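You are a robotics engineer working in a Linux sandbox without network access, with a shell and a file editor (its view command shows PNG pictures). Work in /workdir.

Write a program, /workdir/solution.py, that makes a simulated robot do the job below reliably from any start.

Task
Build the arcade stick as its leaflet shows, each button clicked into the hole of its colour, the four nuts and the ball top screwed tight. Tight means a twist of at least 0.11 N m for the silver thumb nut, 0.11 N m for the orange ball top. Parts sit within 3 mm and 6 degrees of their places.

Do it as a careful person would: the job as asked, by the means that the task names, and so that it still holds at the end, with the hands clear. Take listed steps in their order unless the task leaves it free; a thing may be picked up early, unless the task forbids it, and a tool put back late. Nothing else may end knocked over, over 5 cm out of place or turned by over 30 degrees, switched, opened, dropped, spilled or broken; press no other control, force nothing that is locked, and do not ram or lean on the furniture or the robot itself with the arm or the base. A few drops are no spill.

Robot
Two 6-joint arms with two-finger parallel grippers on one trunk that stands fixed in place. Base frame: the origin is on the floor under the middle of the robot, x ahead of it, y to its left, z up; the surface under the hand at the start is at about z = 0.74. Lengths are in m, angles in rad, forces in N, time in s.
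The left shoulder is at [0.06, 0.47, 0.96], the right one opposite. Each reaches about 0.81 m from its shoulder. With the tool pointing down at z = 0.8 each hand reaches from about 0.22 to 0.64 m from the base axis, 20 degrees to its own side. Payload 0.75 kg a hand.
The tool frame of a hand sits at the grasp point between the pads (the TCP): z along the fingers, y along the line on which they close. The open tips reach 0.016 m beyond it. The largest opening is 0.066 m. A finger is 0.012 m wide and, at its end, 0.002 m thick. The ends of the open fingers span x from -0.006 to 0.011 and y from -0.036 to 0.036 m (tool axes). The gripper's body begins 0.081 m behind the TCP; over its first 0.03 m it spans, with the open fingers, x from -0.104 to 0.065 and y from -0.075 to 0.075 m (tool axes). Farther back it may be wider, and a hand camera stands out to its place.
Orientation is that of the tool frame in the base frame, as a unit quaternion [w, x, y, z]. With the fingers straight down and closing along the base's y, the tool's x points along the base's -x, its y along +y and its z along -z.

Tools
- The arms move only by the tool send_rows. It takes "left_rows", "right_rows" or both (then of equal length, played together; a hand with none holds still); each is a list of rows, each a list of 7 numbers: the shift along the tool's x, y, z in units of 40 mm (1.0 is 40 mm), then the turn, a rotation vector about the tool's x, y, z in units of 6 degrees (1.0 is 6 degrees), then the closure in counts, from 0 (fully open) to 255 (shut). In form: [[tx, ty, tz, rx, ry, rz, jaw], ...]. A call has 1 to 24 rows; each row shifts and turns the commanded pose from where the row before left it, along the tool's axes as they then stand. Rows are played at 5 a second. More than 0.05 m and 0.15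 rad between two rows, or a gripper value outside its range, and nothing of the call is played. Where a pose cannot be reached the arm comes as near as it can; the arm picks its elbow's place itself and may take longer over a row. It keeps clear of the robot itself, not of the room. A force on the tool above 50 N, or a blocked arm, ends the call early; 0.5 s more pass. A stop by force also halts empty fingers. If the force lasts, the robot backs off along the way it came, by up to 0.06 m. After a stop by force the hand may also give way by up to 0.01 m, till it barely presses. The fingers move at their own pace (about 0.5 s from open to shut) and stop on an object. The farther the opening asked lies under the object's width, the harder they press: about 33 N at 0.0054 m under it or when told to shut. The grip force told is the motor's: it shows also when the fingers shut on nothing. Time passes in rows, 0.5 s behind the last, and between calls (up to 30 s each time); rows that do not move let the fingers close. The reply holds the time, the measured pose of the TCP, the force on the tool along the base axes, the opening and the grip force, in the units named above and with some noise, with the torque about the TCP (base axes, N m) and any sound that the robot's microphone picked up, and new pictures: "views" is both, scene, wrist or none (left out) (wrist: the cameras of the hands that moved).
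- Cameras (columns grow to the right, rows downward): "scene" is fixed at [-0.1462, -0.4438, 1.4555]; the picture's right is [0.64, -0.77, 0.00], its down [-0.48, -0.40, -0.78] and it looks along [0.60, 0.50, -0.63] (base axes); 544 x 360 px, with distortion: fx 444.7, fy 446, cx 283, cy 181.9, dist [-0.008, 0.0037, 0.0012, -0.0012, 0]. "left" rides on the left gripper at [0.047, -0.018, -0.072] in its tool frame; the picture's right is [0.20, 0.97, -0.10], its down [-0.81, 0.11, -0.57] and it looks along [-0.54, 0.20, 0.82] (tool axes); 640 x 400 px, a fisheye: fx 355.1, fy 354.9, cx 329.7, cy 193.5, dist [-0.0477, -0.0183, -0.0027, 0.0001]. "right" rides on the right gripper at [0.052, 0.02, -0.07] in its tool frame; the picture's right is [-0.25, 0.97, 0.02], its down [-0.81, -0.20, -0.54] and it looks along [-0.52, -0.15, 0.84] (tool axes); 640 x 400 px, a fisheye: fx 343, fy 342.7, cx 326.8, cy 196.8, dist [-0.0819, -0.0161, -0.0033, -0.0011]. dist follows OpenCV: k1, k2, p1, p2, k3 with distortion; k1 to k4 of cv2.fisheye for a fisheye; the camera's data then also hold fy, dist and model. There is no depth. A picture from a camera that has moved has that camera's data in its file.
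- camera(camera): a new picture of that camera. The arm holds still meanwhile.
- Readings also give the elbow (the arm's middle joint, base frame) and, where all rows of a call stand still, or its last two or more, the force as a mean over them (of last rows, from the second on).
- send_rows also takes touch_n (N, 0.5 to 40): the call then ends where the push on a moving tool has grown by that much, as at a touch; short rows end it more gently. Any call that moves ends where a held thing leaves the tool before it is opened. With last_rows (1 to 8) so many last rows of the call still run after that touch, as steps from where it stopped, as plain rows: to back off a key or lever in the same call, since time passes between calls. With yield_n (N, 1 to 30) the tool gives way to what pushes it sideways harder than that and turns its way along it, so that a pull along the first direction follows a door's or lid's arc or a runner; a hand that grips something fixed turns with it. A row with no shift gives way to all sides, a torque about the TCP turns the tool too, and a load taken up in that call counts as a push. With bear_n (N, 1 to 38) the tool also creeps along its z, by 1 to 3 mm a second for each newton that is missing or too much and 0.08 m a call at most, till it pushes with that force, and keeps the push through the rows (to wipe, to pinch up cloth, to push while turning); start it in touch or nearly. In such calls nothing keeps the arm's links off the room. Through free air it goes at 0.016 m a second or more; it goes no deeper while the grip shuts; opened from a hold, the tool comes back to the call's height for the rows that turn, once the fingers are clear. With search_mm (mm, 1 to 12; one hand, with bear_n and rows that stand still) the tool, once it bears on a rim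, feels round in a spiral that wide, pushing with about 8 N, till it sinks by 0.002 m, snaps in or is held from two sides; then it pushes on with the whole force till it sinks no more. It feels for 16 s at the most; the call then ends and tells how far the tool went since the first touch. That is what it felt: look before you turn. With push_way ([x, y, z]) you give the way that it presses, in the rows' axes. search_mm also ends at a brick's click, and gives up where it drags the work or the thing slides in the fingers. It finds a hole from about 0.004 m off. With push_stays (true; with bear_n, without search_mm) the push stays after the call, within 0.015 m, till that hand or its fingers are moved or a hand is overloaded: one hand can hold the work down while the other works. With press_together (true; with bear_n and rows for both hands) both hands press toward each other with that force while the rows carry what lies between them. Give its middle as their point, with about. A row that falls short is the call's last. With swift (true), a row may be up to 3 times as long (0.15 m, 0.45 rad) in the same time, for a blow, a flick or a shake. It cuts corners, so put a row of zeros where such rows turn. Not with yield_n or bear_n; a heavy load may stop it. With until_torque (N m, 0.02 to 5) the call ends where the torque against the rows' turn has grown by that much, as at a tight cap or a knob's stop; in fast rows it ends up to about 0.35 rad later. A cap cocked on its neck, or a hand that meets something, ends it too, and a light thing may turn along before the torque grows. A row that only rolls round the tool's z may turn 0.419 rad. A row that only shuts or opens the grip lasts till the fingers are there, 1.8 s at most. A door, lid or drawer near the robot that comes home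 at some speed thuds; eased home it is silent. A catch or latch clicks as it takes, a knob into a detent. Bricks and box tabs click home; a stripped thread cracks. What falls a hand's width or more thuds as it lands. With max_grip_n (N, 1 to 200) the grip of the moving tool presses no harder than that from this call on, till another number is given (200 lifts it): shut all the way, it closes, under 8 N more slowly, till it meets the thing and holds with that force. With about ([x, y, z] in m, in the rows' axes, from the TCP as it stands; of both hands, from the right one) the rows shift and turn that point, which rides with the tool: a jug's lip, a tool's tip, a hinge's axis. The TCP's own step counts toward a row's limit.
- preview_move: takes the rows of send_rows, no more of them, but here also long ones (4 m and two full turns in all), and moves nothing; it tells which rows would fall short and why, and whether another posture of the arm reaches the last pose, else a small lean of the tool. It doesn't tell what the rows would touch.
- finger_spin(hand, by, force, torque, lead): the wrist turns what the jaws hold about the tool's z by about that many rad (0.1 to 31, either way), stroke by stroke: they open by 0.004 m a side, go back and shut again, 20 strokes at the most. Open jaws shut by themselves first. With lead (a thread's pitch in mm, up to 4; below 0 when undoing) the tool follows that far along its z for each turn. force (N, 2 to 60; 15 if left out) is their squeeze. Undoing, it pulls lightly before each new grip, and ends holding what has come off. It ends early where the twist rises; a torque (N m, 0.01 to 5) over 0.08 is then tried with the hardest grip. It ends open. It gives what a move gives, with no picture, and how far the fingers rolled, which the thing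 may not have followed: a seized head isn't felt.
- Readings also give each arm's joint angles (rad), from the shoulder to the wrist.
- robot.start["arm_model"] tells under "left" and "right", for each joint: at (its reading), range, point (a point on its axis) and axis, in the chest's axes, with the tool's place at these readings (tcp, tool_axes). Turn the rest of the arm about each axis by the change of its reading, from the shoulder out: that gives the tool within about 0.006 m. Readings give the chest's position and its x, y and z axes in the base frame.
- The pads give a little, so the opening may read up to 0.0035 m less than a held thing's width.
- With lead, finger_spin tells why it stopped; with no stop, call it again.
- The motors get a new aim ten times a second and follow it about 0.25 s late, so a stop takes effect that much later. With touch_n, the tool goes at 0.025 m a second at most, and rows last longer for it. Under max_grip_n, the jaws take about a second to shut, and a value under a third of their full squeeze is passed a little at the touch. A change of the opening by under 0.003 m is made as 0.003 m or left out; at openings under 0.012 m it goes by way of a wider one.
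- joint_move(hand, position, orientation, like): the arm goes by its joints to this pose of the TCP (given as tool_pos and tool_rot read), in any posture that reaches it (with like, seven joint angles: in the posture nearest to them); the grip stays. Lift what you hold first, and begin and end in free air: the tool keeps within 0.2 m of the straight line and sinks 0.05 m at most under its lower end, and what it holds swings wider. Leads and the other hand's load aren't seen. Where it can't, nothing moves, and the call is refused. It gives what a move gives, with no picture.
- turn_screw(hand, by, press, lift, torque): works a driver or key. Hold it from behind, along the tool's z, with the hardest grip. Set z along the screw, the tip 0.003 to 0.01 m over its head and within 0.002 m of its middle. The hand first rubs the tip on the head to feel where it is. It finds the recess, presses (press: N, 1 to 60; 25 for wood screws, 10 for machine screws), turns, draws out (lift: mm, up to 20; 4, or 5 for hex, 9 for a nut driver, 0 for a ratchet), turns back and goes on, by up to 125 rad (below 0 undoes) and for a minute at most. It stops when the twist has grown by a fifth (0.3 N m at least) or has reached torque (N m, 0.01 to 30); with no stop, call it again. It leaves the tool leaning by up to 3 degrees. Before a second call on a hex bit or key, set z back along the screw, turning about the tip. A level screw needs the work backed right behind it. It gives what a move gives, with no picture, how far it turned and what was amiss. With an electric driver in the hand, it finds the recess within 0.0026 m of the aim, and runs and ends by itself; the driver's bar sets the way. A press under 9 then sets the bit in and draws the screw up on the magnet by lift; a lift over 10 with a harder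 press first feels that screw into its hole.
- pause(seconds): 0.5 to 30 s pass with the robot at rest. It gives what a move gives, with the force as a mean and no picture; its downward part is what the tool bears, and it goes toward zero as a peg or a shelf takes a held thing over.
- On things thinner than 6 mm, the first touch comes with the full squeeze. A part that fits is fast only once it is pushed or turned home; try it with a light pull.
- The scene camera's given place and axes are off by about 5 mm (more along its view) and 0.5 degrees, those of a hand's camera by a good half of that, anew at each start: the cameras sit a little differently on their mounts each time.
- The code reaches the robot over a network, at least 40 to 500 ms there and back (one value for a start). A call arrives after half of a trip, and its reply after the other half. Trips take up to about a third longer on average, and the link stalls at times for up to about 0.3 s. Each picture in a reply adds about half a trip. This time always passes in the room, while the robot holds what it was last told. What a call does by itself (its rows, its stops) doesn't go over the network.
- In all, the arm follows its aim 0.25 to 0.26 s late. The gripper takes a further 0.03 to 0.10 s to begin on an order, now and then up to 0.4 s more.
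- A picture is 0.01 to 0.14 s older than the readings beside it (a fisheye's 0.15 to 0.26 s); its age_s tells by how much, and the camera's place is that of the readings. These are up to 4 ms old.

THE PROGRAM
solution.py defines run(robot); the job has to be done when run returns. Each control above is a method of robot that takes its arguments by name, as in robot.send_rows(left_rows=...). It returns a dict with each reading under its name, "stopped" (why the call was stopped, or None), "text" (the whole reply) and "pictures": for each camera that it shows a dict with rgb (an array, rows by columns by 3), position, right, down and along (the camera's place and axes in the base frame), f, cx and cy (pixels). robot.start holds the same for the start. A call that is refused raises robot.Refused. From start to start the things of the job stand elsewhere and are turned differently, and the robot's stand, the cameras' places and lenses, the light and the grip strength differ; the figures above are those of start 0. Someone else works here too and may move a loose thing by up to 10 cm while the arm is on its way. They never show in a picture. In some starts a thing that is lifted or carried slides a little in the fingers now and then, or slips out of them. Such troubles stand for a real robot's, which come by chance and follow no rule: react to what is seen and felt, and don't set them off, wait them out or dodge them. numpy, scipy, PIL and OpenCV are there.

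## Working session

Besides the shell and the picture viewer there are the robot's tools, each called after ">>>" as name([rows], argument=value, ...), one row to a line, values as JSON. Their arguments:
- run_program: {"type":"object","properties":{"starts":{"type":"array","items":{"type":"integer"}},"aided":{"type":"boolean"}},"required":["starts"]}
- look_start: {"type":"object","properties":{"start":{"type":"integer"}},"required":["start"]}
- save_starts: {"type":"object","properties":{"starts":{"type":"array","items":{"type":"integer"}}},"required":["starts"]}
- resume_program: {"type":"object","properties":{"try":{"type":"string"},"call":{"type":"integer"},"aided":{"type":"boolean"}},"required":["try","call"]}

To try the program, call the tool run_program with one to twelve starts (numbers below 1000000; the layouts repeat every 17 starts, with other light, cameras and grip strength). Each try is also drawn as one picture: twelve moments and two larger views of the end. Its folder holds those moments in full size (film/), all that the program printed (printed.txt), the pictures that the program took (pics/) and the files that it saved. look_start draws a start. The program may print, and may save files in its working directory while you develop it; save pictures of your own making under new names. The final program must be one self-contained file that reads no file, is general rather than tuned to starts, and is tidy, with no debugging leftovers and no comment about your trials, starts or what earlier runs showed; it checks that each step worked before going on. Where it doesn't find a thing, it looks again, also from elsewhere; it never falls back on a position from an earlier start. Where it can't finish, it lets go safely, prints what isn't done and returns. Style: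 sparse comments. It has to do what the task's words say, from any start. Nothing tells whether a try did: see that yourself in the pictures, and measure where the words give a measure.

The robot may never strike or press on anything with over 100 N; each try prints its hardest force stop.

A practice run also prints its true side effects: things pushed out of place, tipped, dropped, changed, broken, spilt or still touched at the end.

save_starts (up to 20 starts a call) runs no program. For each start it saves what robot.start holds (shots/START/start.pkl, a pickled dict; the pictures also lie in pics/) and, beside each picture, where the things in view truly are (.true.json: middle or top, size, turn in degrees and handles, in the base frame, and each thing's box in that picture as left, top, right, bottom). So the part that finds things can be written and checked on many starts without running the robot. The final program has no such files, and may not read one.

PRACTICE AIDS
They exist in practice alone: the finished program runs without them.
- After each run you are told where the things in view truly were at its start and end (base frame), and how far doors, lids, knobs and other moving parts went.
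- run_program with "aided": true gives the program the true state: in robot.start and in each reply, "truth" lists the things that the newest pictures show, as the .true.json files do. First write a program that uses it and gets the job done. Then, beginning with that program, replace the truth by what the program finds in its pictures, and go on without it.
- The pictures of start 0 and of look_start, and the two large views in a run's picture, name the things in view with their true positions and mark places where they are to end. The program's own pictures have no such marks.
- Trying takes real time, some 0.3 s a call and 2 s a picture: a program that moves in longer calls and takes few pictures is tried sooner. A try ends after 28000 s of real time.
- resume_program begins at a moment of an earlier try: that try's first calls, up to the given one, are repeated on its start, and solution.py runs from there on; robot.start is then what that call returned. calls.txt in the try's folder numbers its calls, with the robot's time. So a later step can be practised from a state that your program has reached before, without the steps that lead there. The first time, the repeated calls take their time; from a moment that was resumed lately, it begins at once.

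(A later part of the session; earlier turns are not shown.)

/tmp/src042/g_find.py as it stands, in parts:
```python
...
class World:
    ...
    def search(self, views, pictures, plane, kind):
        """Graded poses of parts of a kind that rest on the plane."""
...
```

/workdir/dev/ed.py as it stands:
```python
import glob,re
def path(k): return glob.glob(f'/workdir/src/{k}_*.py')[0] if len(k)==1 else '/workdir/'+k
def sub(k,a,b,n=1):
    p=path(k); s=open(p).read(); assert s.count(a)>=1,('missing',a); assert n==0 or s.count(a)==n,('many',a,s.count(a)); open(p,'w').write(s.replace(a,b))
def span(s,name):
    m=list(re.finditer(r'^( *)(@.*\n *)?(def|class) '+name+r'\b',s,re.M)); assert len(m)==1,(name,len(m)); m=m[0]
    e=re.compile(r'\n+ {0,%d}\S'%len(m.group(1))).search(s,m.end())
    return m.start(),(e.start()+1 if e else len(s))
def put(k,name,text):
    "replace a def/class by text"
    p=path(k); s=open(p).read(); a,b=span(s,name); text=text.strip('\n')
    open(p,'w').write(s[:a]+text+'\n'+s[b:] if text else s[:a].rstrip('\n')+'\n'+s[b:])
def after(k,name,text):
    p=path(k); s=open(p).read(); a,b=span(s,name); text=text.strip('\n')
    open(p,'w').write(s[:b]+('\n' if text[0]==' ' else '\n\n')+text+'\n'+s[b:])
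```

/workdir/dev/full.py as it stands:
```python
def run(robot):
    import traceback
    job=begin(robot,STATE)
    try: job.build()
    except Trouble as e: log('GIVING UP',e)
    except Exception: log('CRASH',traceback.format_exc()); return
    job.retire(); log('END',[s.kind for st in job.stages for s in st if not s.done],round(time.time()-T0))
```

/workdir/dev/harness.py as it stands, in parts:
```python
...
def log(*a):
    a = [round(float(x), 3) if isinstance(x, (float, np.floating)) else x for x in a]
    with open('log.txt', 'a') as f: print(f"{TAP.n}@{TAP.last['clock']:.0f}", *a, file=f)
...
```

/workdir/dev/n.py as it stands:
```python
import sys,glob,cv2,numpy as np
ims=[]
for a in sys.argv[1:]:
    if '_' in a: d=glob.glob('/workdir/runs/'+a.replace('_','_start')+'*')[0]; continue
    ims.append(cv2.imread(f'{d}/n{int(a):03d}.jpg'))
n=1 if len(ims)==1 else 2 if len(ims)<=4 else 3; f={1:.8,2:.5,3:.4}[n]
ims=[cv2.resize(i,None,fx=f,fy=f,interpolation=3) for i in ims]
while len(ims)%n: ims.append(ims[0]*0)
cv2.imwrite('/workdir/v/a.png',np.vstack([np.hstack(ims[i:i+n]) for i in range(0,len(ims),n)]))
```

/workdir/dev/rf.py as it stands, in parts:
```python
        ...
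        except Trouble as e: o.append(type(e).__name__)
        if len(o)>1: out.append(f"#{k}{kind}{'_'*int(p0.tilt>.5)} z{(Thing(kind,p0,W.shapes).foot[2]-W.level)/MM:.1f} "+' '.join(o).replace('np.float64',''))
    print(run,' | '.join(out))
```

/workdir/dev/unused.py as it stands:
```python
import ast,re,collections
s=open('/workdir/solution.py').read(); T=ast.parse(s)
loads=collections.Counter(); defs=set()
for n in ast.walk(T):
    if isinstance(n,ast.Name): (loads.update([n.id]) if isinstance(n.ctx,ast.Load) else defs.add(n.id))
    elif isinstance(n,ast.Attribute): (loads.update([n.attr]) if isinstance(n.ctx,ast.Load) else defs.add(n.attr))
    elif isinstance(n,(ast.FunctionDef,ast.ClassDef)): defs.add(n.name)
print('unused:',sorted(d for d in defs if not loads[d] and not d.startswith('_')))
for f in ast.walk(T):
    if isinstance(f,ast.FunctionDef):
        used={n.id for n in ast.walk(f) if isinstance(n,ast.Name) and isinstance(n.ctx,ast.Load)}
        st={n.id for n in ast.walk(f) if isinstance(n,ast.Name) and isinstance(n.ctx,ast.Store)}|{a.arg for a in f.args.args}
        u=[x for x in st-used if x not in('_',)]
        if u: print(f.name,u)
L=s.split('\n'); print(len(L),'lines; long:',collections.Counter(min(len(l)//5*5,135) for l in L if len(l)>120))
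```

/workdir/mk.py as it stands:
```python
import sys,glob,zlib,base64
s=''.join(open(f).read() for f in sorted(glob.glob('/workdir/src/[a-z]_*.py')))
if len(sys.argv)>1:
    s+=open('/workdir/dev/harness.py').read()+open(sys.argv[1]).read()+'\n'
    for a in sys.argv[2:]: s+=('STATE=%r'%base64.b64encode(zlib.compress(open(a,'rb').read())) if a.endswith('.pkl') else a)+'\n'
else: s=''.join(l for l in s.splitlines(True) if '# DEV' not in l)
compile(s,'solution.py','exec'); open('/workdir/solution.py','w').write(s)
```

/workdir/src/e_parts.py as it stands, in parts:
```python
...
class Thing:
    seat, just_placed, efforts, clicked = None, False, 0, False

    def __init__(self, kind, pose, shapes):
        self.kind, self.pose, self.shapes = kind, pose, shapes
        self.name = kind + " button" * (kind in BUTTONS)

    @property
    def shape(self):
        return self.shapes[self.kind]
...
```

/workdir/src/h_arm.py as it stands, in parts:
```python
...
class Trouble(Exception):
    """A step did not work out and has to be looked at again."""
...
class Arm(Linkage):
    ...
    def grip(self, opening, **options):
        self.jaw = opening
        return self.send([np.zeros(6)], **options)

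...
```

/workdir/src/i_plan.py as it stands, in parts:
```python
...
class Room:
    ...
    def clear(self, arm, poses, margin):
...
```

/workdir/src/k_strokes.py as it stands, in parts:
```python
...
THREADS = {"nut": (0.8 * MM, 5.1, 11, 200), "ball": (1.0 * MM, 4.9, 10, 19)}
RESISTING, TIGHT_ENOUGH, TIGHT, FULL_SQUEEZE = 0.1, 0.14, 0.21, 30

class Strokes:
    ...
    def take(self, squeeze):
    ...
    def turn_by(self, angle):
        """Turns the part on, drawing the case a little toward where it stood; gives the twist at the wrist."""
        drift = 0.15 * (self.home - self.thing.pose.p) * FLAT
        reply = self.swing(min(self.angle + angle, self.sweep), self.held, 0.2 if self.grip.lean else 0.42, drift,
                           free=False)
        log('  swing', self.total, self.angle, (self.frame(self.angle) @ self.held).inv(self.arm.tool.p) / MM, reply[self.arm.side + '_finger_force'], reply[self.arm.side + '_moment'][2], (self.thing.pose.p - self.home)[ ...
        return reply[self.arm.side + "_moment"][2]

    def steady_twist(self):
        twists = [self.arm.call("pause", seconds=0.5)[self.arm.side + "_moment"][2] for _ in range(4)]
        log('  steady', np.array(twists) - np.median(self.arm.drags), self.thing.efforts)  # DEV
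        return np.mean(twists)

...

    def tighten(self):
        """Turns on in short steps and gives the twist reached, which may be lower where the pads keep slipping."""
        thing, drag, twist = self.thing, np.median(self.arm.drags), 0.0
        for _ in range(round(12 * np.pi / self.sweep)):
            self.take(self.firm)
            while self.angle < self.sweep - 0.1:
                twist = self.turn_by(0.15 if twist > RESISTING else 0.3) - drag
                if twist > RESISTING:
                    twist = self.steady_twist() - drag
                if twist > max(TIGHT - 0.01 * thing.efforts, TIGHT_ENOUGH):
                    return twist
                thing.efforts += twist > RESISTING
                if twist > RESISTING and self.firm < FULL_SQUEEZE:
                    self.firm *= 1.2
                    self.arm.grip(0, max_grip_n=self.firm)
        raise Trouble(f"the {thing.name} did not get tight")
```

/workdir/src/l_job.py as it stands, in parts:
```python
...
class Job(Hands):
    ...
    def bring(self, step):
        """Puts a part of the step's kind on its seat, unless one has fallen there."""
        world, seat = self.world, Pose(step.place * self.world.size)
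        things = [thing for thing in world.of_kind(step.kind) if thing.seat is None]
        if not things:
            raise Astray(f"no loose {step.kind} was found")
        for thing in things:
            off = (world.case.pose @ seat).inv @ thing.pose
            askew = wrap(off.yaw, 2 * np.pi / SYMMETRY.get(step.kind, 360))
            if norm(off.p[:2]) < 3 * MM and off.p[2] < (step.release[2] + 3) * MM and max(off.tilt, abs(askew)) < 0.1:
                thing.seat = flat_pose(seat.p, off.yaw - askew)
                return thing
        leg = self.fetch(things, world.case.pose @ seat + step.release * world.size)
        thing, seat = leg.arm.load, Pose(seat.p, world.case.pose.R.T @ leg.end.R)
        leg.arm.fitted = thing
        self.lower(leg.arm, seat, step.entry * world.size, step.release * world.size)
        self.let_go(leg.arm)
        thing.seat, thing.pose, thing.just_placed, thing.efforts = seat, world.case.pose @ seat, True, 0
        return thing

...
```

>>> run_program(starts=[158,154,162,167])

```text
start 158: the program ran to its end; ended at 3390 s after 2242 calls; force stops 0; side effects: none; picture: runs/043_start158/film.png
truly, at the start (base frame, m): encoder board middle [0.519, -0.206, 0.761], turned -101.0 degrees; lever unit middle [0.624, 0.03, 0.789], turned -129.0 degrees; control panel middle [0.525, 0.379, 0.763], turned 149.0 degrees; shaft sleeve middle [0.36, -0.006, 0.763], turned -3.0 degrees; dust washer middle [0.351, 0.122, 0.756], turned 86.0 degrees; silver thumb nut middle [0.374, 0.17, 0.754], turned 138.0 degrees; silver thumb nut middle [0.334, 0.285, 0.754], turned 28.0 degrees; silver thumb nut middle [0.413, 0.282, 0.754], turned -178.0 degrees; silver thumb nut middle [0.381, 0.254, 0.754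], turned 81.0 degrees; red arcade button middle [0.466, -0.194, 0.762], turned 97.0 degrees; red arcade button middle [0.324, 0.216, 0.762], turned 141.0 degrees; yellow arcade button middle [0.305, 0.071, 0.762], turned -134.0 degrees; yellow arcade button middle [0.298, -0.194, 0.762], turned -85.0 degrees; green arcade button middle [0.47, -0.262, 0.762], turned 150.0 degrees; green arcade button middle [0.404, -0.243, 0.762], turned 147.0 degrees; blue arcade button middle [0.238, -0.201, 0.762], turned 115.0 degrees
truly, at the end (base frame, m): control panel middle [0.504, 0.117, 0.794], turned -98.0 degrees; shaft sleeve middle [0.515, 0.189, 0.807], turned 38.0 degrees; dust washer middle [0.515, 0.189, 0.796], turned 151.0 degrees; silver thumb nut middle [0.554, 0.0, 0.802], turned -167.0 degrees; silver thumb nut middle [0.456, 0.235, 0.802], turned -153.0 degrees; silver thumb nut middle [0.425, 0.018, 0.802], turned -61.0 degrees; silver thumb nut middle [0.585, 0.217, 0.802], turned 176.0 degrees; red arcade button middle [0.479, 0.14, 0.79], turned 149.0 degrees; red arcade button middle [0.517, 0.135, 0.79], turned 151.0 degrees; yellow arcade button middle [0.524, 0.098, 0.79], turned -139.0 degrees; yellow arcade button middle [0.486, 0.103, 0.79], turned -43.0 degrees; green arcade button middle [0.519, 0.062, 0.79], turned 101.0 degrees; green arcade button middle [0.481, 0.068, 0.79], turned -121.0 degrees; blue arcade button middle [0.472, 0.032, 0.79], turned -15.0 degrees; blue arcade button middle [0.51, 0.027, 0.79], turned 13.0 degrees; small start button middle [0.559, 0.075, 0.79], turned -164.0 degrees
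Setback: the nut did not get tight
The nut is tight at 0.14 N m.
The nut is tight at 0.14 N m.
Setback: the left arm: stopped in row 2 (left hand): the held thing left the tool; the commanded pose is now the measured one
Setback: the left arm: stopped in row 2 (left hand): the held thing left the tool; the commanded pose is now the measured one
Setback: the left arm: stopped in row 2 (left hand): the held thing left the tool; the commanded pose is now the measured one
The nut is tight at 0.19 N m.
Setback: the left arm: stopped in row 2 (left hand): the held thing left the tool; the commanded pose is now the measured one
Setback: the left arm: stopped in row 2 (left hand): the held thing left the tool; the commanded pose is now the measured one
Setback: the left arm: stopped in row 2 (left hand): the held thing left the tool; the commanded pose is now the measured one
Setback: the left arm: stopped in row 2 (left hand): the held thing left the tool; the commanded pose is now the measured one
The nut is tight at 0.14 N m.
The ball is tight at 0.32 N m.

start 154: the program ran to its end; ended at 4773 s after 3014 calls; force stops 0; side effects: none; picture: runs/043_start154/film.png
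truly, at the start (base frame, m): encoder board middle [0.553, -0.33, 0.757], turned -103.0 degrees; lever unit middle [0.589, -0.221, 0.783], turned -108.0 degrees; control panel middle [0.574, 0.232, 0.758], turned -16.0 degrees; shaft sleeve middle [0.404, 0.216, 0.759], turned -120.0 degrees; dust washer middle [0.401, -0.008, 0.752], turned 86.0 degrees; silver thumb nut middle [0.424, -0.049, 0.75], turned -53.0 degrees; silver thumb nut middle [0.359, 0.019, 0.75], turned -129.0 degrees; silver thumb nut middle [0.526, 0.14, 0.75], turned -103.0 degrees; silver thumb nut middle [0.442, 0.053, 0.75], turned 101.0 degrees; red arcade button middle [0.322, -0.157, 0.757], turned -58.0 degrees; red arcade button middle [0.491, -0.357, 0.757], turned -33.0 degrees; yellow arcade button middle [0.416, -0.191, 0.757], turned 102.0 degrees; yellow arcade button middle [0.372, -0.315, 0.757], turned -177.0 degrees; green arcade button middle [0.439, -0.439, 0.749], turned -61.0 degrees; green arcade button middle [0.318, -0.401, 0.749], turned -21.0 degrees; blue arcade button middle [0.511, -0.21, 0.757], turned 138.0 degrees
truly, at the end (base frame, m): control panel middle [0.523, -0.003, 0.788], turned -101.0 degrees; shaft sleeve middle [0.537, 0.065, 0.801], turned -46.0 degrees; dust washer middle [0.538, 0.065, 0.791], turned 74.0 degrees; silver thumb nut middle [0.565, -0.12, 0.796], turned 62.0 degrees; silver thumb nut middle [0.442, -0.095, 0.796], turned -44.0 degrees; silver thumb nut middle [0.606, 0.089, 0.796], turned 108.0 degrees; silver thumb nut middle [0.483, 0.113, 0.796], turned -140.0 degrees; red arcade button middle [0.537, 0.014, 0.784], turned -51.0 degrees; red arcade button middle [0.501, 0.022, 0.784], turned -99.0 degrees; yellow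 arcade button middle [0.541, -0.022, 0.784], turned -157.0 degrees; yellow arcade button middle [0.505, -0.015, 0.784], turned -66.0 degrees; green arcade button middle [0.534, -0.056, 0.784], turned -100.0 degrees; green arcade button middle [0.499, -0.049, 0.784], turned 91.0 degrees; blue arcade button middle [0.524, -0.089, 0.784], turned 176.0 degrees; blue arcade button middle [0.488, -0.082, 0.784], turned -54.0 degrees; small start button middle [0.574, -0.046, 0.784], turned 30.0 degrees
The nut is tight at 0.16 N m.
Setback: the nut did not get tight
Setback: the nut did not get tight
The nut is tight at 0.17 N m.
Setback: the right arm: stopped in row 2 (right hand): the held thing left the tool; the commanded pose is now the measured one
Setback: the left arm: stopped in row 2 (left hand): the held thing left the tool; the commanded pose is now the measured one
The nut is tight at 0.16 N m.
Setback: the right arm: stopped in row 2 (right hand): the held thing left the tool; the commanded pose is now the measured one
Setback: the right arm: stopped in row 2 (right hand): the held thing left the tool; the commanded pose is now the measured one
Setback: the right arm: stopped in row 2 (right hand): the held thing left the tool; the commanded pose is now the measured one
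Setback: the right arm: stopped in row 2 (right hand): the held thing left the tool; the commanded pose is now the measured one
Setback: the right arm: stopped in row 2 (right hand): the held thing left the tool; the commanded pose is now the measured one
The nut is tight at 0.16 N m.
Setback: the white button is not in its hole
Setback: the white button is not where it was
The ball is tight at 0.38 N m.

start 162: the program ran to its end; ended at 4395 s after 2615 calls; force stops 0; side effects: none; picture: runs/043_start162/film.png
truly, at the start (base frame, m): encoder board middle [0.572, -0.205, 0.757], turned -59.0 degrees; lever unit middle [0.562, -0.077, 0.783], turned 87.0 degrees; control panel middle [0.592, 0.345, 0.758], turned -12.0 degrees; shaft sleeve middle [0.4, 0.2, 0.759], turned -148.0 degrees; dust washer middle [0.414, 0.104, 0.752], turned -107.0 degrees; silver thumb nut middle [0.435, 0.329, 0.75], turned -81.0 degrees; silver thumb nut middle [0.47, 0.253, 0.75], turned 42.0 degrees; silver thumb nut middle [0.467, 0.179, 0.75], turned -113.0 degrees; silver thumb nut middle [0.476, 0.212, 0.75], turned 81.0 degrees; red arcade button middle [0.494, -0.265, 0.757], turned -6.0 degrees; red arcade button middle [0.341, -0.046, 0.757], turned -84.0 degrees; yellow arcade button middle [0.417, -0.122, 0.757], turned -127.0 degrees; yellow arcade button middle [0.317, -0.115, 0.757], turned 40.0 degrees; green arcade button middle [0.329, -0.252, 0.75], turned 146.0 degrees; green arcade button middle [0.439, -0.081, 0.757], turned -29.0 degrees; blue arcade button middle [0.39, 0.057, 0.757], turned -83.0 degrees
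truly, at the end (base frame, m): control panel middle [0.536, 0.085, 0.788], turned -111.0 degrees; shaft sleeve middle [0.561, 0.15, 0.801], turned -136.0 degrees; dust washer middle [0.561, 0.15, 0.791], turned -94.0 degrees; silver thumb nut middle [0.632, 0.162, 0.796], turned -69.0 degrees; silver thumb nut middle [0.558, -0.035, 0.796], turned -119.0 degrees; silver thumb nut middle [0.441, 0.008, 0.796], turned -15.0 degrees; silver thumb nut middle [0.515, 0.206, 0.796], turned -150.0 degrees; red arcade button middle [0.518, 0.112, 0.784], turned 84.0 degrees; red arcade button middle [0.552, 0.099, 0.784], turned -35.0 degrees; yellow arcade button middle [0.516, 0.076, 0.784], turned -94.0 degrees; yellow arcade button middle [0.55, 0.063, 0.784], turned 63.0 degrees; green arcade button middle [0.538, 0.031, 0.784], turned 57.0 degrees; green arcade button middle [0.504, 0.044, 0.784], turned -9.0 degrees; blue arcade button middle [0.488, 0.013, 0.784], turned -178.0 degrees; blue arcade button middle [0.522, 0.0, 0.784], turned 116.0 degrees; small start button middle [0.578, 0.034, 0.784], turned 171.0 degrees
Setback: the nut did not get tight
The nut is tight at 0.15 N m.
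Setback: the nut did not get tight
The nut is tight at 0.18 N m.
Setback: the left arm: stopped in row 3 (left hand): the held thing left the tool; the commanded pose is now the measured one
The nut is tight at 0.18 N m.
The nut is tight at 0.14 N m.
Setback: the yellow button is not where it was
Setback: the fingers did not get down to the green button
The ball is tight at 0.21 N m.

start 167: the program ran to its end; ended at 4029 s after 2072 calls; force stops 0; side effects: none; picture: runs/043_start167/film.png
truly, at the start (base frame, m): encoder board middle [0.481, -0.222, 0.751], turned -139.0 degrees; lever unit middle [0.569, -0.135, 0.777], turned -72.0 degrees; control panel middle [0.523, 0.347, 0.753], turned 178.0 degrees; shaft sleeve middle [0.3, 0.107, 0.753], turned 155.0 degrees; dust washer middle [0.346, 0.11, 0.746], turned 91.0 degrees; silver thumb nut middle [0.348, 0.354, 0.738], turned -61.0 degrees; silver thumb nut middle [0.371, 0.237, 0.744], turned 58.0 degrees; silver thumb nut middle [0.395, 0.259, 0.744], turned -140.0 degrees; silver thumb nut middle [0.417, 0.213, 0.744], turned 97.0 degrees; red arcade button middle [0.211, -0.249, 0.744], turned 16.0 degrees; red arcade button middle [0.541, -0.23, 0.751], turned -140.0 degrees; yellow arcade button middle [0.261, -0.182, 0.751], turned 40.0 degrees; yellow arcade button middle [0.375, -0.163, 0.751], turned 169.0 degrees; green arcade button middle [0.373, -0.272, 0.744], turned 120.0 degrees; green arcade button middle [0.274, -0.02, 0.751], turned 129.0 degrees; blue arcade button middle [0.353, -0.073, 0.751], turned -125.0 degrees
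truly, at the end (base frame, m): control panel middle [0.473, 0.105, 0.782], turned -100.0 degrees; shaft sleeve middle [0.485, 0.173, 0.795], turned 169.0 degrees; dust washer middle [0.485, 0.174, 0.784], turned 162.0 degrees; silver thumb nut middle [0.395, 0.012, 0.79], turned 170.0 degrees; silver thumb nut middle [0.517, -0.008, 0.79], turned -138.0 degrees; silver thumb nut middle [0.552, 0.199, 0.79], turned 100.0 degrees; silver thumb nut middle [0.43, 0.219, 0.79], turned 142.0 degrees; red arcade button middle [0.45, 0.128, 0.778], turned -123.0 degrees; red arcade button middle [0.485, 0.122, 0.778], turned -49.0 degrees; yellow arcade button middle [0.455, 0.092, 0.778], turned -50.0 degrees; yellow arcade button middle [0.491, 0.086, 0.778], turned -124.0 degrees; green arcade button middle [0.449, 0.059, 0.778], turned 33.0 degrees; green arcade button middle [0.485, 0.052, 0.778], turned -136.0 degrees; blue arcade button middle [0.476, 0.019, 0.778], turned -133.0 degrees; blue arcade button middle [0.44, 0.025, 0.778], turned -62.0 degrees; small start button middle [0.524, 0.063, 0.778], turned 83.0 degrees
Setback: the nut did not get tight
The nut is tight at 0.15 N m.
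Setback: the left arm: stopped in row 3 (left hand): the held thing left the tool; the commanded pose is now the measured one
Setback: the left arm: stopped in row 3 (left hand): the held thing left the tool; the commanded pose is now the measured one
Setback: the left arm: stopped in row 2 (left hand): the held thing left the tool; the commanded pose is now the measured one
The nut is tight at 0.16 N m.
Setback: the left arm: stopped in row 2 (left hand): the held thing left the tool; the commanded pose is now the measured one
Setback: the left arm: stopped in row 2 (left hand): the held thing left the tool; the commanded pose is now the measured one
Setback: the left arm: stopped in row 2 (left hand): the held thing left the tool; the commanded pose is now the measured one
The nut is tight at 0.14 N m.
Setback: the left arm: stopped in row 1 (left hand): the held thing left the tool; the commanded pose is now the measured one
The nut is tight at 0.16 N m.
The ball is tight at 0.32 N m.
```

```bash
cd /workdir && cat > dev/st.sh <<'E'
#!/bin/bash
# st.sh run from to : compact swings and steadies
f=$(ls -d /workdir/runs/${1/_/_start}*|head -1)/log.txt
awk -F@ -v a=${2:-0} -v b=${3:-99999} '$1+0>=a && $1+0<=b' $f | grep "swing\|steady\|STROKES\|SETBACK" | sed 's/  */ /g; s/\[ /[/g; s/ \]/]/g; s/\(\.[0-9][0-9]\)[0-9]*/\1/g; s/ swing//' | cut -c1-100
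E
chmod +x dev/st.sh; dev/st.sh 043_158 | grep "STROKES\|SETBACK" | cut -c1-50; dev/st.sh 043_167 | grep -B1 steady | grep -v "^--" | head -40
```

```text
127@266 STROKES right 40.0 1.57
504@811 SETBACK the nut did not get tight
505@814 STROKES right 32.0 1.36
1000@1419 STROKES left 8.0 2.93
1329@1902 STROKES left 0.0 5.76
1420@2050 SETBACK the left arm: stopped in row 2 (
1421@2051 STROKES left 0.0 5.76
1456@2099 SETBACK the left arm: stopped in row 2 (
1476@2128 STROKES left 0.0 5.65
1569@2281 SETBACK the left arm: stopped in row 2 (
1570@2282 STROKES left 0.0 5.65
1615@2340 STROKES left 0.0 5.76
1640@2375 SETBACK the left arm: stopped in row 2 (
1641@2376 STROKES left 0.0 5.76
1674@2419 SETBACK the left arm: stopped in row 2 (
1675@2421 STROKES left 0.0 5.76
1734@2492 SETBACK the left arm: stopped in row 2 (
1735@2493 STROKES left 0.0 5.76
1764@2531 SETBACK the left arm: stopped in row 2 (
1765@2533 STROKES left 0.0 5.76
2176@3265 STROKES left 0.0 5.65
304@697 49.84 1.78 [-0.4 0.01 0.47] 33.0 0.39 [-7.76 -3.58] 16.5
308@703 steady [0.14 0.1 0.01 0.04] 0
311@709 51.62 0.3 [-0.56 -0.01 0.67] 32.9 0.47 [-8.22 -3.66] 16.5
315@715 steady [0.18 0.14 0.09 0.05] 0
316@716 51.62 0.45 [-0.43 -0.01 0.62] 33.2 0.27 [-8.22 -3.66] 17.1
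320@722 steady [0.11 0.06 0.05 0.08] 1
323@727 51.62 1.35 [0.51 -0.12 -0.15] 33.0 0.25 [-8.22 -3.66] 17.4
327@733 steady [0.08 0.05 0.03 0.1] 1
332@742 53.40 0.3 [-0.26 -0.08 0.36] 33.0 0.26 [-8.66 -3.76] 16.5
336@748 steady [0.08 0.04 0.03 0.05] 1
337@750 53.40 0.6 [-0.27 0.05 0.28] 32.6 0.26 [-8.66 -3.76] 17.4
341@756 steady [0.04 0.02 0.05 0.06] 1
343@760 53.40 1.2 [1.61 -0.17 -0.6] 32.7 0.37 [-8.66 -3.76] 16.8
347@766 steady [0.17 0.08 0.13 0.06] 1
348@767 53.40 1.35 [0.76 -0.29 -0.2] 33.0 0.27 [-8.66 -3.76] 17.1
352@773 steady [0.1 0.05 0.08 0.07] 2
358@784 55.18 0.6 [-0.11 0.43 0.16] 33.1 0.23 [-8.29 -3.38] 17.4
362@790 steady [0.09 0.1 0.06 0.04] 2
364@793 55.18 1.2 [1.38 -0.32 -0.73] 33.2 0.27 [-8.29 -3.38] 16.5
368@799 steady [0.12 0.07 0.01 0.07] 2
374@810 56.96 0.6 [-0.62 -0.03 0.61] 32.6 0.26 [-9.17 -4.02] 17.4
378@817 steady [0.08 0.06 0.03 0.07] 2
380@820 56.96 1.2 [1.02 0.07 -0.05] 32.9 0.24 [-9.17 -4.02] 16.5
384@826 steady [0.07 0.01 0. 0.03] 2
385@828 56.96 1.5 [-0.02 0.01 -0.24] 33.3 0.21 [-9.17 -4.02] 17.4
389@834 steady [0.11 0.07 0.05 0.07] 2
394@843 58.74 0.6 [-0.44 -0.26 0.38] 32.7 0.25 [-9.44 -3.66] 17.1
398@849 steady [0.09 0.08 0.04 0.09] 2
400@852 58.74 1.2 [1.07 -0.23 -0.18] 32.8 0.25 [-9.44 -3.66] 16.5
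404@858 steady [0.07 0.04 0.05 0.04] 2
405@860 58.74 1.5 [-0.03 -0.34 0.07] 32.5 0.2 [-9.44 -3.66] 17.4
409@866 steady [0.05 0.07 0.07 0.07] 2
414@875 60.52 0.6 [-0.5 -0.35 0.42] 32.6 0.24 [-9.38 -3.76] 17.1
418@881 steady [0.07 0.1 0.09 0.15] 2
421@886 60.52 1.35 [0.65 -0.29 -0.17] 32.4 0.29 [-9.38 -3.76] 17.1
425@892 steady [0.06 0.07 0.07 0.06] 3
431@902 62.30 0.6 [-1.08 0.08 0.55] 32.9 0.31 [-9.09 -3.79] 17.1
435@908 steady [0.07 0.1 0.12 0.04] 3
438@913 62.30 1.5 [-0.21 0.05 0.36] 33.1 0.27 [-9.09 -3.79] 17.4
442@919 steady [0.06 0.05 0.03 0.04] 3
```

```bash
cd /workdir; grep -n -B22 -A22 "white button is not in its hole" runs/043_start154/log.txt | grep -v CHECKP | sed 's/np.float64//g; s/  */ /g; s/\[ /[/g; s/ \]/]/g; s/^[0-9]*-//' | cut -c1-140; echo;  grep -n -B10 -A10 "did not get down" runs/043_start162/log.txt | grep -v CHECKP | sed 's/np.float64//g; s/  */ /g; s/\[ /[/g; s/ \]/]/g; s/^[0-9]*-//' | cut -c1-140
```

```text
2658@4054 at [0.11 -1.17 -1.61] 0
2659@4059 at [0.52 -0.38 -4.21] 0
2660@4061 at [-0.25 -0.81 -8.36] 0
2660@4061 at [-0.25 -0.81 -8.36] 0
2665@4069 >> send_rows heard: snap
2665@4069 pressed 12 [0.56 -0.85 0.38] [4.6, 3.1, 13.7] 8
2666@4071 LEG white right 24 True [343.37 -232.42 744.58] [569.55 -41.13 781.5] 2.695
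2668@4076 #81 refind white 0.75/1.00 [0.13 -0.74 -0.86] [-0.1 0.1 2.2] 0.752
2671@4082 gripped white 24.5 26.03 [1.63 0.68 -0.37]
2672@4083 rose [-0.49 0.5 20.04]
2674@4084 #82 hold white 0.61/0.81 [-0.37 -0.25 -0.16] [-0. 0. 0.2] 0.613 0.649
2676@4089 #83 hold white 0.73/0.81 [0.12 0.1 -0.13] [0. 0. 0.1] 0.732 0.716
2676@4089 #84 work panel 0.76/0.20 [-0.28 -0.11 -0.02] [-0. -0. 0.1]
2679@4095 at [0.29 -0.28 -3.29] 0
2680@4096 at [-1.05 0.27 1.24] 0
2681@4101 at [-2.6 -2.71 0.98] 0
2684@4105 at [-0.98 -0.69 4.21] 0
2685@4107 at [-0.4 1.4 -0.35] 0
2686@4112 at [-2.2 -1.72 -6.05] 0
2687@4114 at [-1.64 -1.02 -5.55] 0
2687@4114 at [-1.64 -1.02 -5.55] 0
1427:2692@4123 SETBACK the white button is not in its hole
2738@4212 review panel 0.486 0.788 [0.02 0.7 0.26]
2738@4212 fallen? white [((0.48), [566.0, -41.0, 785.0], 3), ((0.47), [570.0, -41.0, 770.0], 0), ((0.46), [570.0, -40.0, 784.0], 11)]
2738@4212 rej white 0.47 [570. -41. 770.]
2738@4212 rej white 0.46 [570. -40. 784.]
2738@4212 looked around [('white', [566.0, -41.0, 785.0], 3)] 20
2738@4212 LEG white right 32 True [565.66 -41.97 785.25] [569.28 -40.54 781.68] 3.369
2740@4226 #85 refind white 0.28/1.00 [1.04 0.38 -0.14] [0.1 0. 1.4] 0.281
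2740@4226 SETBACK the white button is not where it was
2786@4316 review panel 0.495 0.768 [-0.27 -0.46 0.17]
2786@4316 fallen? white [((0.47), [566.0, -39.0, 786.0], 3), ((0.36), [569.0, -41.0, 770.0], 0), ((0.4), [567.0, -37.0, 785.0], 21)]
2786@4316 looked around [('white', [566.0, -39.0, 786.0], 3)] 20
2786@4316 LEG white right 32 True [565.97 -40.03 785.76] [569.05 -40.94 781.85] 3.91
2788@4331 rivals 0.462 [(0.57, -3.8)]
2788@4331 #86 refind white 0.57/1.00 [3.41 -1.78 -3.83] [-0. -0. -4.6] 0.567
2791@4336 gripped white 24.5 26.03 [-0.14 -0.5 1.17]
2792@4338 rose [-0.32 0.73 15.85]
2794@4339 swung 0.731 0.43 [6.1 -19.68 1.59]
2794@4339 #87 hold white 0.73/0.74 [-0.64 -0. 0.39] [6.1 -19.7 1.6] 0.43 0.429
2796@4342 #88 hold white 0.81/0.77 [-0.06 -0. 0.03] [-0. 0. 0.1] 0.81 0.837
2796@4342 #89 work panel 0.88/0.19 [-0.32 -0.45 -0.48] [-0. -0.1 -0.3]

2244@3623 at [0.18 -0.77 -1.6] 0
2245@3628 at [0.54 -0.01 -7.7] 0
2246@3630 at [0.4 0.29 -8.99] 0
2246@3630 at [0.4 0.29 -8.99] 0
2250@3637 pressed 12 [0.95 0.3 1.57] [4.8, -5.1, 16.5] 16
2251@3640 >> send_rows heard: snap
2251@3640 pressed 24 [0.68 0.39 0.47] [-1.4, 3.3, 22.0] 16
2252@3641 LEG green left 24 True [433.89 -82.06 742.03] [533.56 31.19 780.49] 2.655
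2254@3644 #69 refind green 0.83/1.00 [1.3 -0.19 0.3] [0.2 -0.1 2.] 0.833
1235:2257@3650 SETBACK the fingers did not get down to the green button
2303@3740 review panel 0.879 0.858 [-0.27 -0.32 -0.56]
2303@3740 fallen? green []
2303@3740 looked around [('green', [434.0, -82.0, 741.0], 1), ('green', [322.0, -252.0, 735.0], 0)] 20
2303@3740 LEG green right 32 True [322.28 -252.48 734.84] [533.25 30.88 779.92] 3.316
2306@3755 #70 refind green 0.72/1.00 [0.1 1.16 -0.07] [0.1 -0.1 -8.6] 0.716
2309@3761 gripped green 29.9 31.656 [0.4 0.38 0.61]
2310@3762 rose [0.73 0.46 18.2]
2312@3764 #71 hold green 0.74/0.79 [0.58 0.88 0.72] [0. -0. -0.2] 0.743 0.803
2314@3770 #72 hold green 0.74/0.79 [-0.22 -0.23 0.17] [0. -0. -0.2] 0.742 0.775
```

```bash
cd /workdir && grep -n -A30 "def review" src/g_find.py | cut -d- -f2- | cut -c1-150; grep "work panel" runs/043_start154/log.txt | sed 's/  */ /g; s/\[ /[/g; s/ \]/]/g' | cut -c1-90; python3 dev/n.py 043_154 84 89
```

```text
273:    def review(self, views, kind, seats):
        """Finds everything loose anew; a part of the given kind may also have fallen onto the work or into a seat."""
        face, hidden = self.face, self.hidden_by()
        uncovered = [view.without(hidden, 0) for view in views]
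        for thing in dict.fromkeys((face, self.panel)):
            rough = max((spot(view, thing, 0.12, 32 * DEG) for view in uncovered), key=merit)
            if merit(rough) < 0.4 and thing is not face:
                rough = max((spot(view, thing, 0.3, np.pi) for view in uncovered), key=merit)
            fit = max((Fit(best_views(uncovered, pose.p, 0.09, 5), thing.shape, pose, [4 * MM] * 3 + [0.02] * 3)
                       for pose in (thing.pose, rough.pose)), key=lambda fit: fit.support)
            log('review', thing.kind, merit(rough), fit.support, (fit.pose.p - thing.pose.p) / MM)  # DEV
            if fit.support > 0.45:
                thing.pose = fit.pose
        self.put_work(flat_pose(face.pose.p, face.pose.yaw))
        self.things = [thing for thing in self.things if thing.kind not in PARTS or thing.seat is not None]
        self.find_loose(views, kind, self.search_work(views, kind, seats) if kind in PARTS else ())

    def search_work(self, views, kind, seats):
        """Graded poses of a part that has fallen onto the work or into one of these seats."""
        if kind == "sleeve" and seats and self.sleeved(views):
            return [(2, self.case.pose @ seats[0])]
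        views, shape = [view.without(self.hidden_by(), 2, self.deck - MM) for view in views], self.shapes[kind]
        plane = self.face.pose(grid(122, 77, 2) * self.size) * FLAT + UP * self.deck
        found = self.search(views, layers(views, plane), plane, kind)
        for seat in seats * (kind != "sleeve"):
            pose = self.case.pose @ seat
            place = pose.p * FLAT + UP * self.deck
            rgb = mosaic(views, place + ring(4 * MM, 0)[None])
            if kind not in BUTTONS or np.mean(likeness(kind, rgb) * (rgb.max(-1) > 95)) > 0.5:
                fit = Fit(best_views(views, place, 0.02, 4), shape, pose, [0.5 * MM, 0.5 * MM, 4 * MM] + [0.01] * 3)
                found.append((1.2 * fit.support * (norm(fit.pose.p - pose.p - 2 * MM * UP) < 5.5 * MM), fit.pose))
148@311 #23 work panel 0.89/0.59 [-0.54 -0.49 -0.] [0. -0. 0.]
522@883 #24 work panel 0.95/0.10 [1.85 1.71 -0.06] [-0. -0. -1.8]
537@914 #28 work panel 0.86/0.20 [1.37 1.12 -0.16] [0.1 -0. -0.]
1166@1841 #29 work panel 0.81/0.21 [3.66 -2.84 0.] [-0.1 0.1 3.]
1582@2403 #30 work panel 0.92/0.24 [1.11 -0.42 0.24] [-0. -0. 1.4]
2029@2989 #31 work panel 0.99/0.05 [2.04 -0.53 0.28] [0. -0.1 1.4]
2043@3016 #35 work panel 0.86/0.24 [-0.58 -0.74 -0.79] [0. 0. 0.1]
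2119@3171 #39 work panel 0.86/0.37 [2.09 3.22 0.44] [0.1 0.1 0.4]
2196@3319 #40 work panel 0.76/0.17 [-6.57 2.23 -0.18] [-0.1 -0.1 2.4]
2233@3370 #41 work panel 0.94/0.24 [-0.12 0.25 0.17] [0. 0. 0.1]
2236@3380 #42 work panel 0.89/0.53 [-0.39 -0.27 -0.25] [0. -0. -0.1]
2255@3412 #43 work panel 0.89/0.54 [-4.7 -0.81 0.14] [0. 0. -2.1]
2283@3456 #44 work panel 0.91/0.53 [-2.58 0.75 -0.76] [0. -0.1 -1.1]
2392@3600 #45 work panel 0.87/0.65 [-0.72 2.06 0.94] [-0.1 0.1 -0.8]
2453@3682 #46 work panel 0.87/0.59 [-0.16 0.14 -0.09] [0. -0.1 0.1]
2477@3721 #47 work panel 0.88/0.54 [-1.42 0.81 -0.91] [0.1 -0.1 -0.8]
2492@3746 #48 work panel 0.90/0.17 [-1.48 0.36 0.23] [-0.1 0.1 -0.2]
2508@3783 #52 work panel 0.88/0.40 [1.01 0.45 0.53] [0.1 0.1 0.]
2533@3830 #56 work panel 0.93/0.54 [-0.51 -0.41 -0.55] [-0.1 -0.2 -0.]
2554@3869 #60 work panel 0.89/0.33 [0.06 -0.59 0.24] [0. 0. 0.]
2574@3906 #64 work panel 0.93/0.42 [0.03 0.31 -0.08] [-0. -0. -0.]
2594@3945 #68 work panel 0.88/0.25 [-0.06 -0.2 0.25] [0. 0. 0.]
2613@3980 #72 work panel 0.93/0.24 [-0.15 0.11 -0.] [-0. 0. -0.1]
2633@4013 #76 work panel 0.91/0.25 [0.15 0.13 0.21] [0. 0. 0.]
2654@4047 #80 work panel 0.88/0.19 [-0.03 -0.08 -0.42] [0. -0.1 0.]
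2676@4089 #84 work panel 0.76/0.20 [-0.28 -0.11 -0.02] [-0. -0. 0.1]
2796@4342 #89 work panel 0.88/0.19 [-0.32 -0.45 -0.48] [-0. -0.1 -0.3]
2820@4391 #93 work panel 0.87/0.21 [0.49 0.73 0.19] [0. 0.1 -0.1]
2830@4412 #94 work panel 0.88/0.25 [0.05 -0.52 0.48] [0. 0. -0.]
2841@4430 #98 work panel 0.75/0.21 [-0.15 0.38 -0.4] [-0. -0. 0.]
2852@4452 #99 work panel 0.96/0.23 [-0.05 -0.09 0.4] [-0. -0. -0.]
2867@4482 #104 work panel 0.94/0.12 [0.03 -0.83 -0.61] [-0.1 -0. 0.]
3012@4767 #105 work panel 0.86/0.20 [-0.11 2.69 0.27] [0.1 0.1 -0.1]
```

View /workdir/v/a.png

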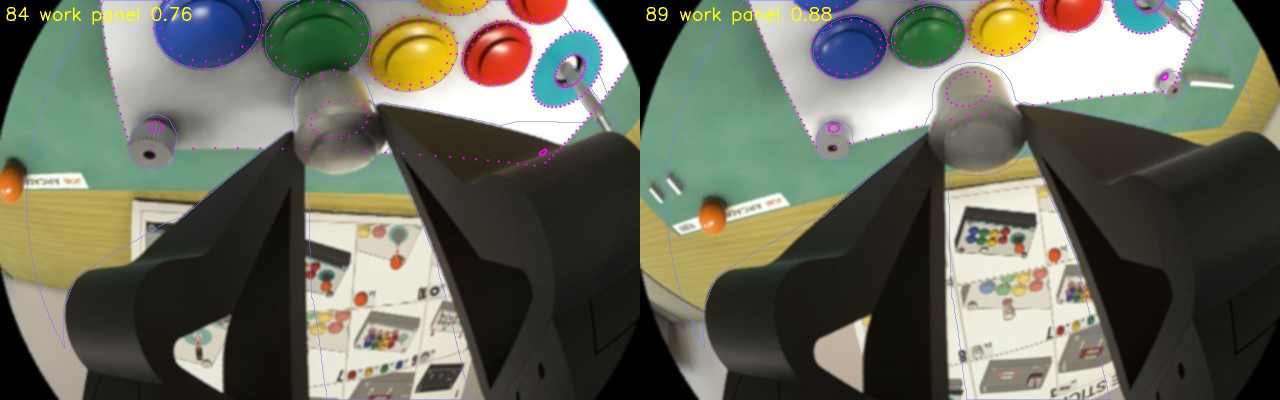

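```bash
cd /workdir && cat > dev/ramp.py <<'E'
import sys,re,glob,numpy as np
for a in sys.argv[1:]:
  for f in sorted(glob.glob('/workdir/runs/'+a.replace('_','_start')+'*/log.txt')):
    seq=[];kind='';head=''
    def fl():
        if seq:
            run=[m for t,e,g,m,x in seq if g<14]; d=np.median(run+[.1]); F=[s for s in seq if s[2]>=14]
            k=next((i for i,s in enumerate(F) if s[3]-d>.13),len(F)-1)
            if F: print(f[14:17]+f[-12:-8],kind,head,f'at {F[k][0]+F[k][1]:.1f} d{d:.2f} +{len(F)-k} |',' '.join(f"{(m-d)*100:.0f}"+(f'({x:.0f})' if abs(x)>2 else '') for t,e,g,m,x in F[max(k-3,0):k+12]))
        seq.clear()
    for l in open(f):
        w=l.split()
        if len(w)<2: continue
        if w[1]=='LEG': fl(); kind=w[2]
        if w[1]=='STROKES': fl(); head=f'{w[2][0]}{float(w[3]):.0f}/{float(w[4]):.1f}'
        if w[1]=='swing':
            m=re.search(r'\[ *([-\d.]+).*\] ([\d.]+) ([-\d.]+) \[',l); seq.append((float(w[2]),float(w[3]),float(m[2]),float(m[3]),float(m[1])))
    fl()
E
python3 dev/ramp.py 043
```

```text
043t154 nut r24/2.2 at 34.7 d0.10 +87 | -5 5 13 18 19 5 -3 22 3 17 -3 22 7 -12 25
043t154 nut l32/0.7 at 32.8 d0.09 +151 | 4 9 23 13 -7 19 12 -4 3 13 -1 -2 13 -5
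043t154 nut l32/1.0 at 3.7 d0.10 +134 | 1 -5 -11 22(-2) 7 -5 -8(-2) 15(-4) 4 -7 -10 13 6 2 -12
043t154 nut l32/1.2 at 0.9 d0.10 +112 | 5(-2) -14(-3) 17 0 7 -21 20 12 10 5 -16 25 10 7
043t154 nut r0/5.7 at 35.0 d0.10 +4 | 6 1 4 21 26 23 2(4)
043t154 nut l0/5.7 at 35.6 d0.11 +7 | -6 0 7 17 23 19(2) 4(4) 11(7) 46(4) 8(2)
043t154 nut l0/5.7 at 0.3 d0.10 +7 | 26 18 -10 23 14 -5 30
043t154 nut r0/5.7 at 0.3 d0.10 +2 | 20 4(2)
043t154 nut r0/5.7 at 0.3 d0.10 +3 | 21 24 22
043t154 nut r0/5.7 at 0.6 d0.10 +27 | -1 32 19 -1 32 25 14 4 25 9 11 22 2
043t154 nut r0/5.7 at 0.9 d0.10 +13 | 11 7 22(-2) 11(-2) -3(-3) 21(-2) 15 -12 30 19(3) 7(4) 13(7) -9(8) 34(10)
043t154 nut r0/5.8 at 0.3 d0.10 +3 | 27 14(2) -2(4)
043t154 nut r0/5.8 at 0.3 d0.10 +1 | 24
043t154 ball l24/2.1 at 44.3 d0.11 +4 | 1 7(-2) 7(-3) 18 14 16 38
043t158 nut r40/1.6 at 40.7 d0.10 +94 | 5 -2 -5 18 36 22 -3(-2) 22(-2) 8 -10 31 23 12 -12 9
043t158 nut r32/1.4 at 0.3 d0.10 +134 | 16 -9 5 3 -7 14 -10 23 6 -5 16(-2) -12(-2)
043t158 nut l8/2.9 at 39.7 d0.11 +77 | -4 -4 4 16 26 28 6 0 -6 26 16(-3) -6 24 10 -2
043t158 nut l0/5.8 at 41.9 d0.09 +8 | -1 -2 2 16 27 30 25 8 -10 27 24
043t158 nut l0/5.8 at 0.3 d0.10 +6 | 21 4 10 31(3) 5(4) 20(7)
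043t158 nut l0/5.7 at 41.3 d0.09 +12 | -5 3 4 15 29 39 23 19 8 9 20 -6(3) 7(3) -3(4) -5(4)
043t158 nut l0/5.7 at 0.9 d0.10 +8 | 10 -7 28 22 0 9 19 10 -1 27
043t158 nut l0/5.8 at 0.3 d0.10 +5 | 24 17(2) -5(3) 17(7) 4(11)
043t158 nut l0/5.8 at 0.3 d0.10 +7 | 29 27 1(4) 37(8) -18(9) -13(12) 10(10)
043t158 nut l0/5.8 at 0.3 d0.10 +15 | 21 21 15 8 10 22 8 -4 22(4) 5(5) 18(6) 29(4)
043t158 nut l0/5.8 at 0.3 d0.10 +5 | 15 22(2) 2(3) 15(7) 8(9)
043t158 nut l0/5.8 at 0.3 d0.10 +12 | 19 24 20 6 1 19 9 -8 27 19 7 23
043t158 ball l0/5.7 at 35.3 d0.11 +3 | 0 4 9 18 17 35
043t162 nut r40/1.0 at 45.5 d0.09 +94 | 5 3 1 24 12 29 3 -16 26 26 18 6 25 -4 10
043t162 nut r40/1.2 at 1.2 d0.10 +134 | -3 7 0 17 -10 4 -5 17 -7 13 5 -12 16 -11 10
043t162 nut l32/1.7 at 37.2 d0.10 +121 | -3 4 10 15 23 17 3 14 25 15 -7 19 9 -4 33
043t162 nut l32/1.8 at 0.6 d0.10 +48 | -3 20 9 -14 19 6 2 -5(-2) 17(-3) 0 -1 18 10
043t162 nut l16/2.4 at 35.6 d0.10 +10 | 0 3 6 17 29 4 5 17 26 14 -8(-3) 26(-4) 22(-5)
043t162 nut l0/5.7 at 35.0 d0.09 +8 | 1 3 5 17 21 36 23 4(3) 17(6) 41(7) 52(7)
043t162 nut l8/2.4 at 0.3 d0.10 +63 | 15 -2 25 9 -9 15 -1(3) 16 17 -1 27 10
043t162 ball l16/2.8 at 40.2 d0.11 +2 | 4(2) 2 10 22 20
043t167 nut r32/1.8 at 51.6 d0.09 +65 | -7 0 8 30 38 18 4 -4 16 6 -4 17 17 -12 28
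043t167 nut r32/2.0 at 0.6 d0.10 +104 | 4 18 8 -13 24 6 -4 4 13 7 -13 22 19
043t167 nut l8/2.5 at 47.4 d0.11 +33 | -1 6 10 18 26 20 11 -2 20 4 23 18 20 8 -6
043t167 nut l8/2.5 at 0.3 d0.10 +24 | 23 3 25 22 7 12 10 -8 32 21 16(-2) -7(-3)
043t167 nut l0/5.7 at 46.1 d0.09 +19 | 4 4 8 19 31 30 14 4 26 12 -4 29 16 -7 27
043t167 nut l0/5.7 at 0.3 d0.10 +1 | 26
043t167 nut l0/5.8 at 47.0 d0.13 +7 | 4 4 11 22 29 22(3) 2(5) 9(8) 44(7) -5(7)
043t167 nut l0/5.8 at 0.3 d0.10 +15 | 24 13 -2 30 8 21 21 14 10 30(3) 15(4) 21(6)
043t167 nut l0/5.7 at 0.3 d0.10 +3 | 28 18(3) 11(6)
043t167 nut l0/5.7 at 0.3 d0.10 +10 | 27 19 0 30 8 -5 26 14 -3 36(2)
043t167 nut l0/5.7 at 0.3 d0.10 +14 | 20 12(-3) 26(-2) 18 1 27 18 5 29 21(2) 5(5) 18(7)
043t167 nut l0/5.7 at 0.3 d0.10 +1 | 31
043t167 ball l0/5.7 at 32.9 d0.10 +3 | 2 -3 4 21 14 34
```

```bash
cd /workdir && python3 - <<'E'
import sys; sys.path.insert(0,'/workdir/dev')
from ed import *
put('k','steady_twist','')
put('k','tighten','''
    def tighten(self):
        """Turns on in short steps, since a twist fades once the hand rests; pads that keep slipping lower the aim."""
        thing, drag, twist = self.thing, np.median(self.arm.drags), 0.0
        for _ in range(round(12 * np.pi / self.sweep)):
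            self.take(self.firm)
            while self.angle < self.sweep - 0.04:
                twist = self.turn_by(0.07 if twist > RESISTING else 0.3) - drag
                if twist < RESISTING:
                    continue
                thing.twists += (twist,)
                if min(twist, sum(thing.twists[-3:]) / 3) > max(TIGHT - 0.005 * len(thing.twists), TIGHT_ENOUGH):
                    return twist
                if twist < TIGHT and self.firm < FULL_SQUEEZE:
                    self.firm *= 1.2
                    self.arm.grip(0, max_grip_n=self.firm)
        raise Trouble(f"the {thing.name} did not get tight")
''')
sub('k','= 0.1, 0.14, 0.21, 30','= 0.1, 0.14, 0.22, 30')
sub('e','seat, just_placed, efforts, clicked = None, False, 0, False','seat, just_placed, twists, presses, clicked = None, False, (), 0, False')
sub('l','thing.seat, thing.pose, thing.just_placed, thing.efforts = seat, world.case.pose @ seat, True, 0','thing.seat, thing.pose, thing.just_placed, thing.twists = seat, world.case.pose @ seat, True, ()')
sub('l','thing.efforts','thing.presses',0)
E
sed -n '62,100p' src/k_strokes.py; python3 mk.py; python3 dev/unused.py; python3 mk.py dev/full.py
```

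```text
        log('  swing', self.total, self.angle, (self.frame(self.angle) @ self.held).inv(self.arm.tool.p) / MM, reply[self.arm.side + '_finger_force'], reply[self.arm.side + '_moment'][2], (self.thing.pose.p - self.home)[:2] / MM, self.arm.opening / MM)  # DEV
        return reply[self.arm.side + "_moment"][2]

    def run_down(self):
        """The light grip slips if the part seats early; meanwhile the wrist's own drag shows."""
        while self.ahead - self.angle > 0.3:
            self.take(self.light)
            self.arm.drags.append(self.turn_by(self.ahead))

    def tighten(self):
        """Turns on in short steps, since a twist fades once the hand rests; pads that keep slipping lower the aim."""
        thing, drag, twist = self.thing, np.median(self.arm.drags), 0.0
        for _ in range(round(12 * np.pi / self.sweep)):
            self.take(self.firm)
            while self.angle < self.sweep - 0.04:
                twist = self.turn_by(0.07 if twist > RESISTING else 0.3) - drag
                if twist < RESISTING:
                    continue
                thing.twists += (twist,)
                if min(twist, sum(thing.twists[-3:]) / 3) > max(TIGHT - 0.005 * len(thing.twists), TIGHT_ENOUGH):
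                    return twist
                if twist < TIGHT and self.firm < FULL_SQUEEZE:
                    self.firm *= 1.2
                    self.arm.grip(0, max_grip_n=self.firm)
        raise Trouble(f"the {thing.name} did not get tight")
unused: []
rest ['self']
check_hold ['self']
let_go ['self']
2002 lines; long: Counter()
```

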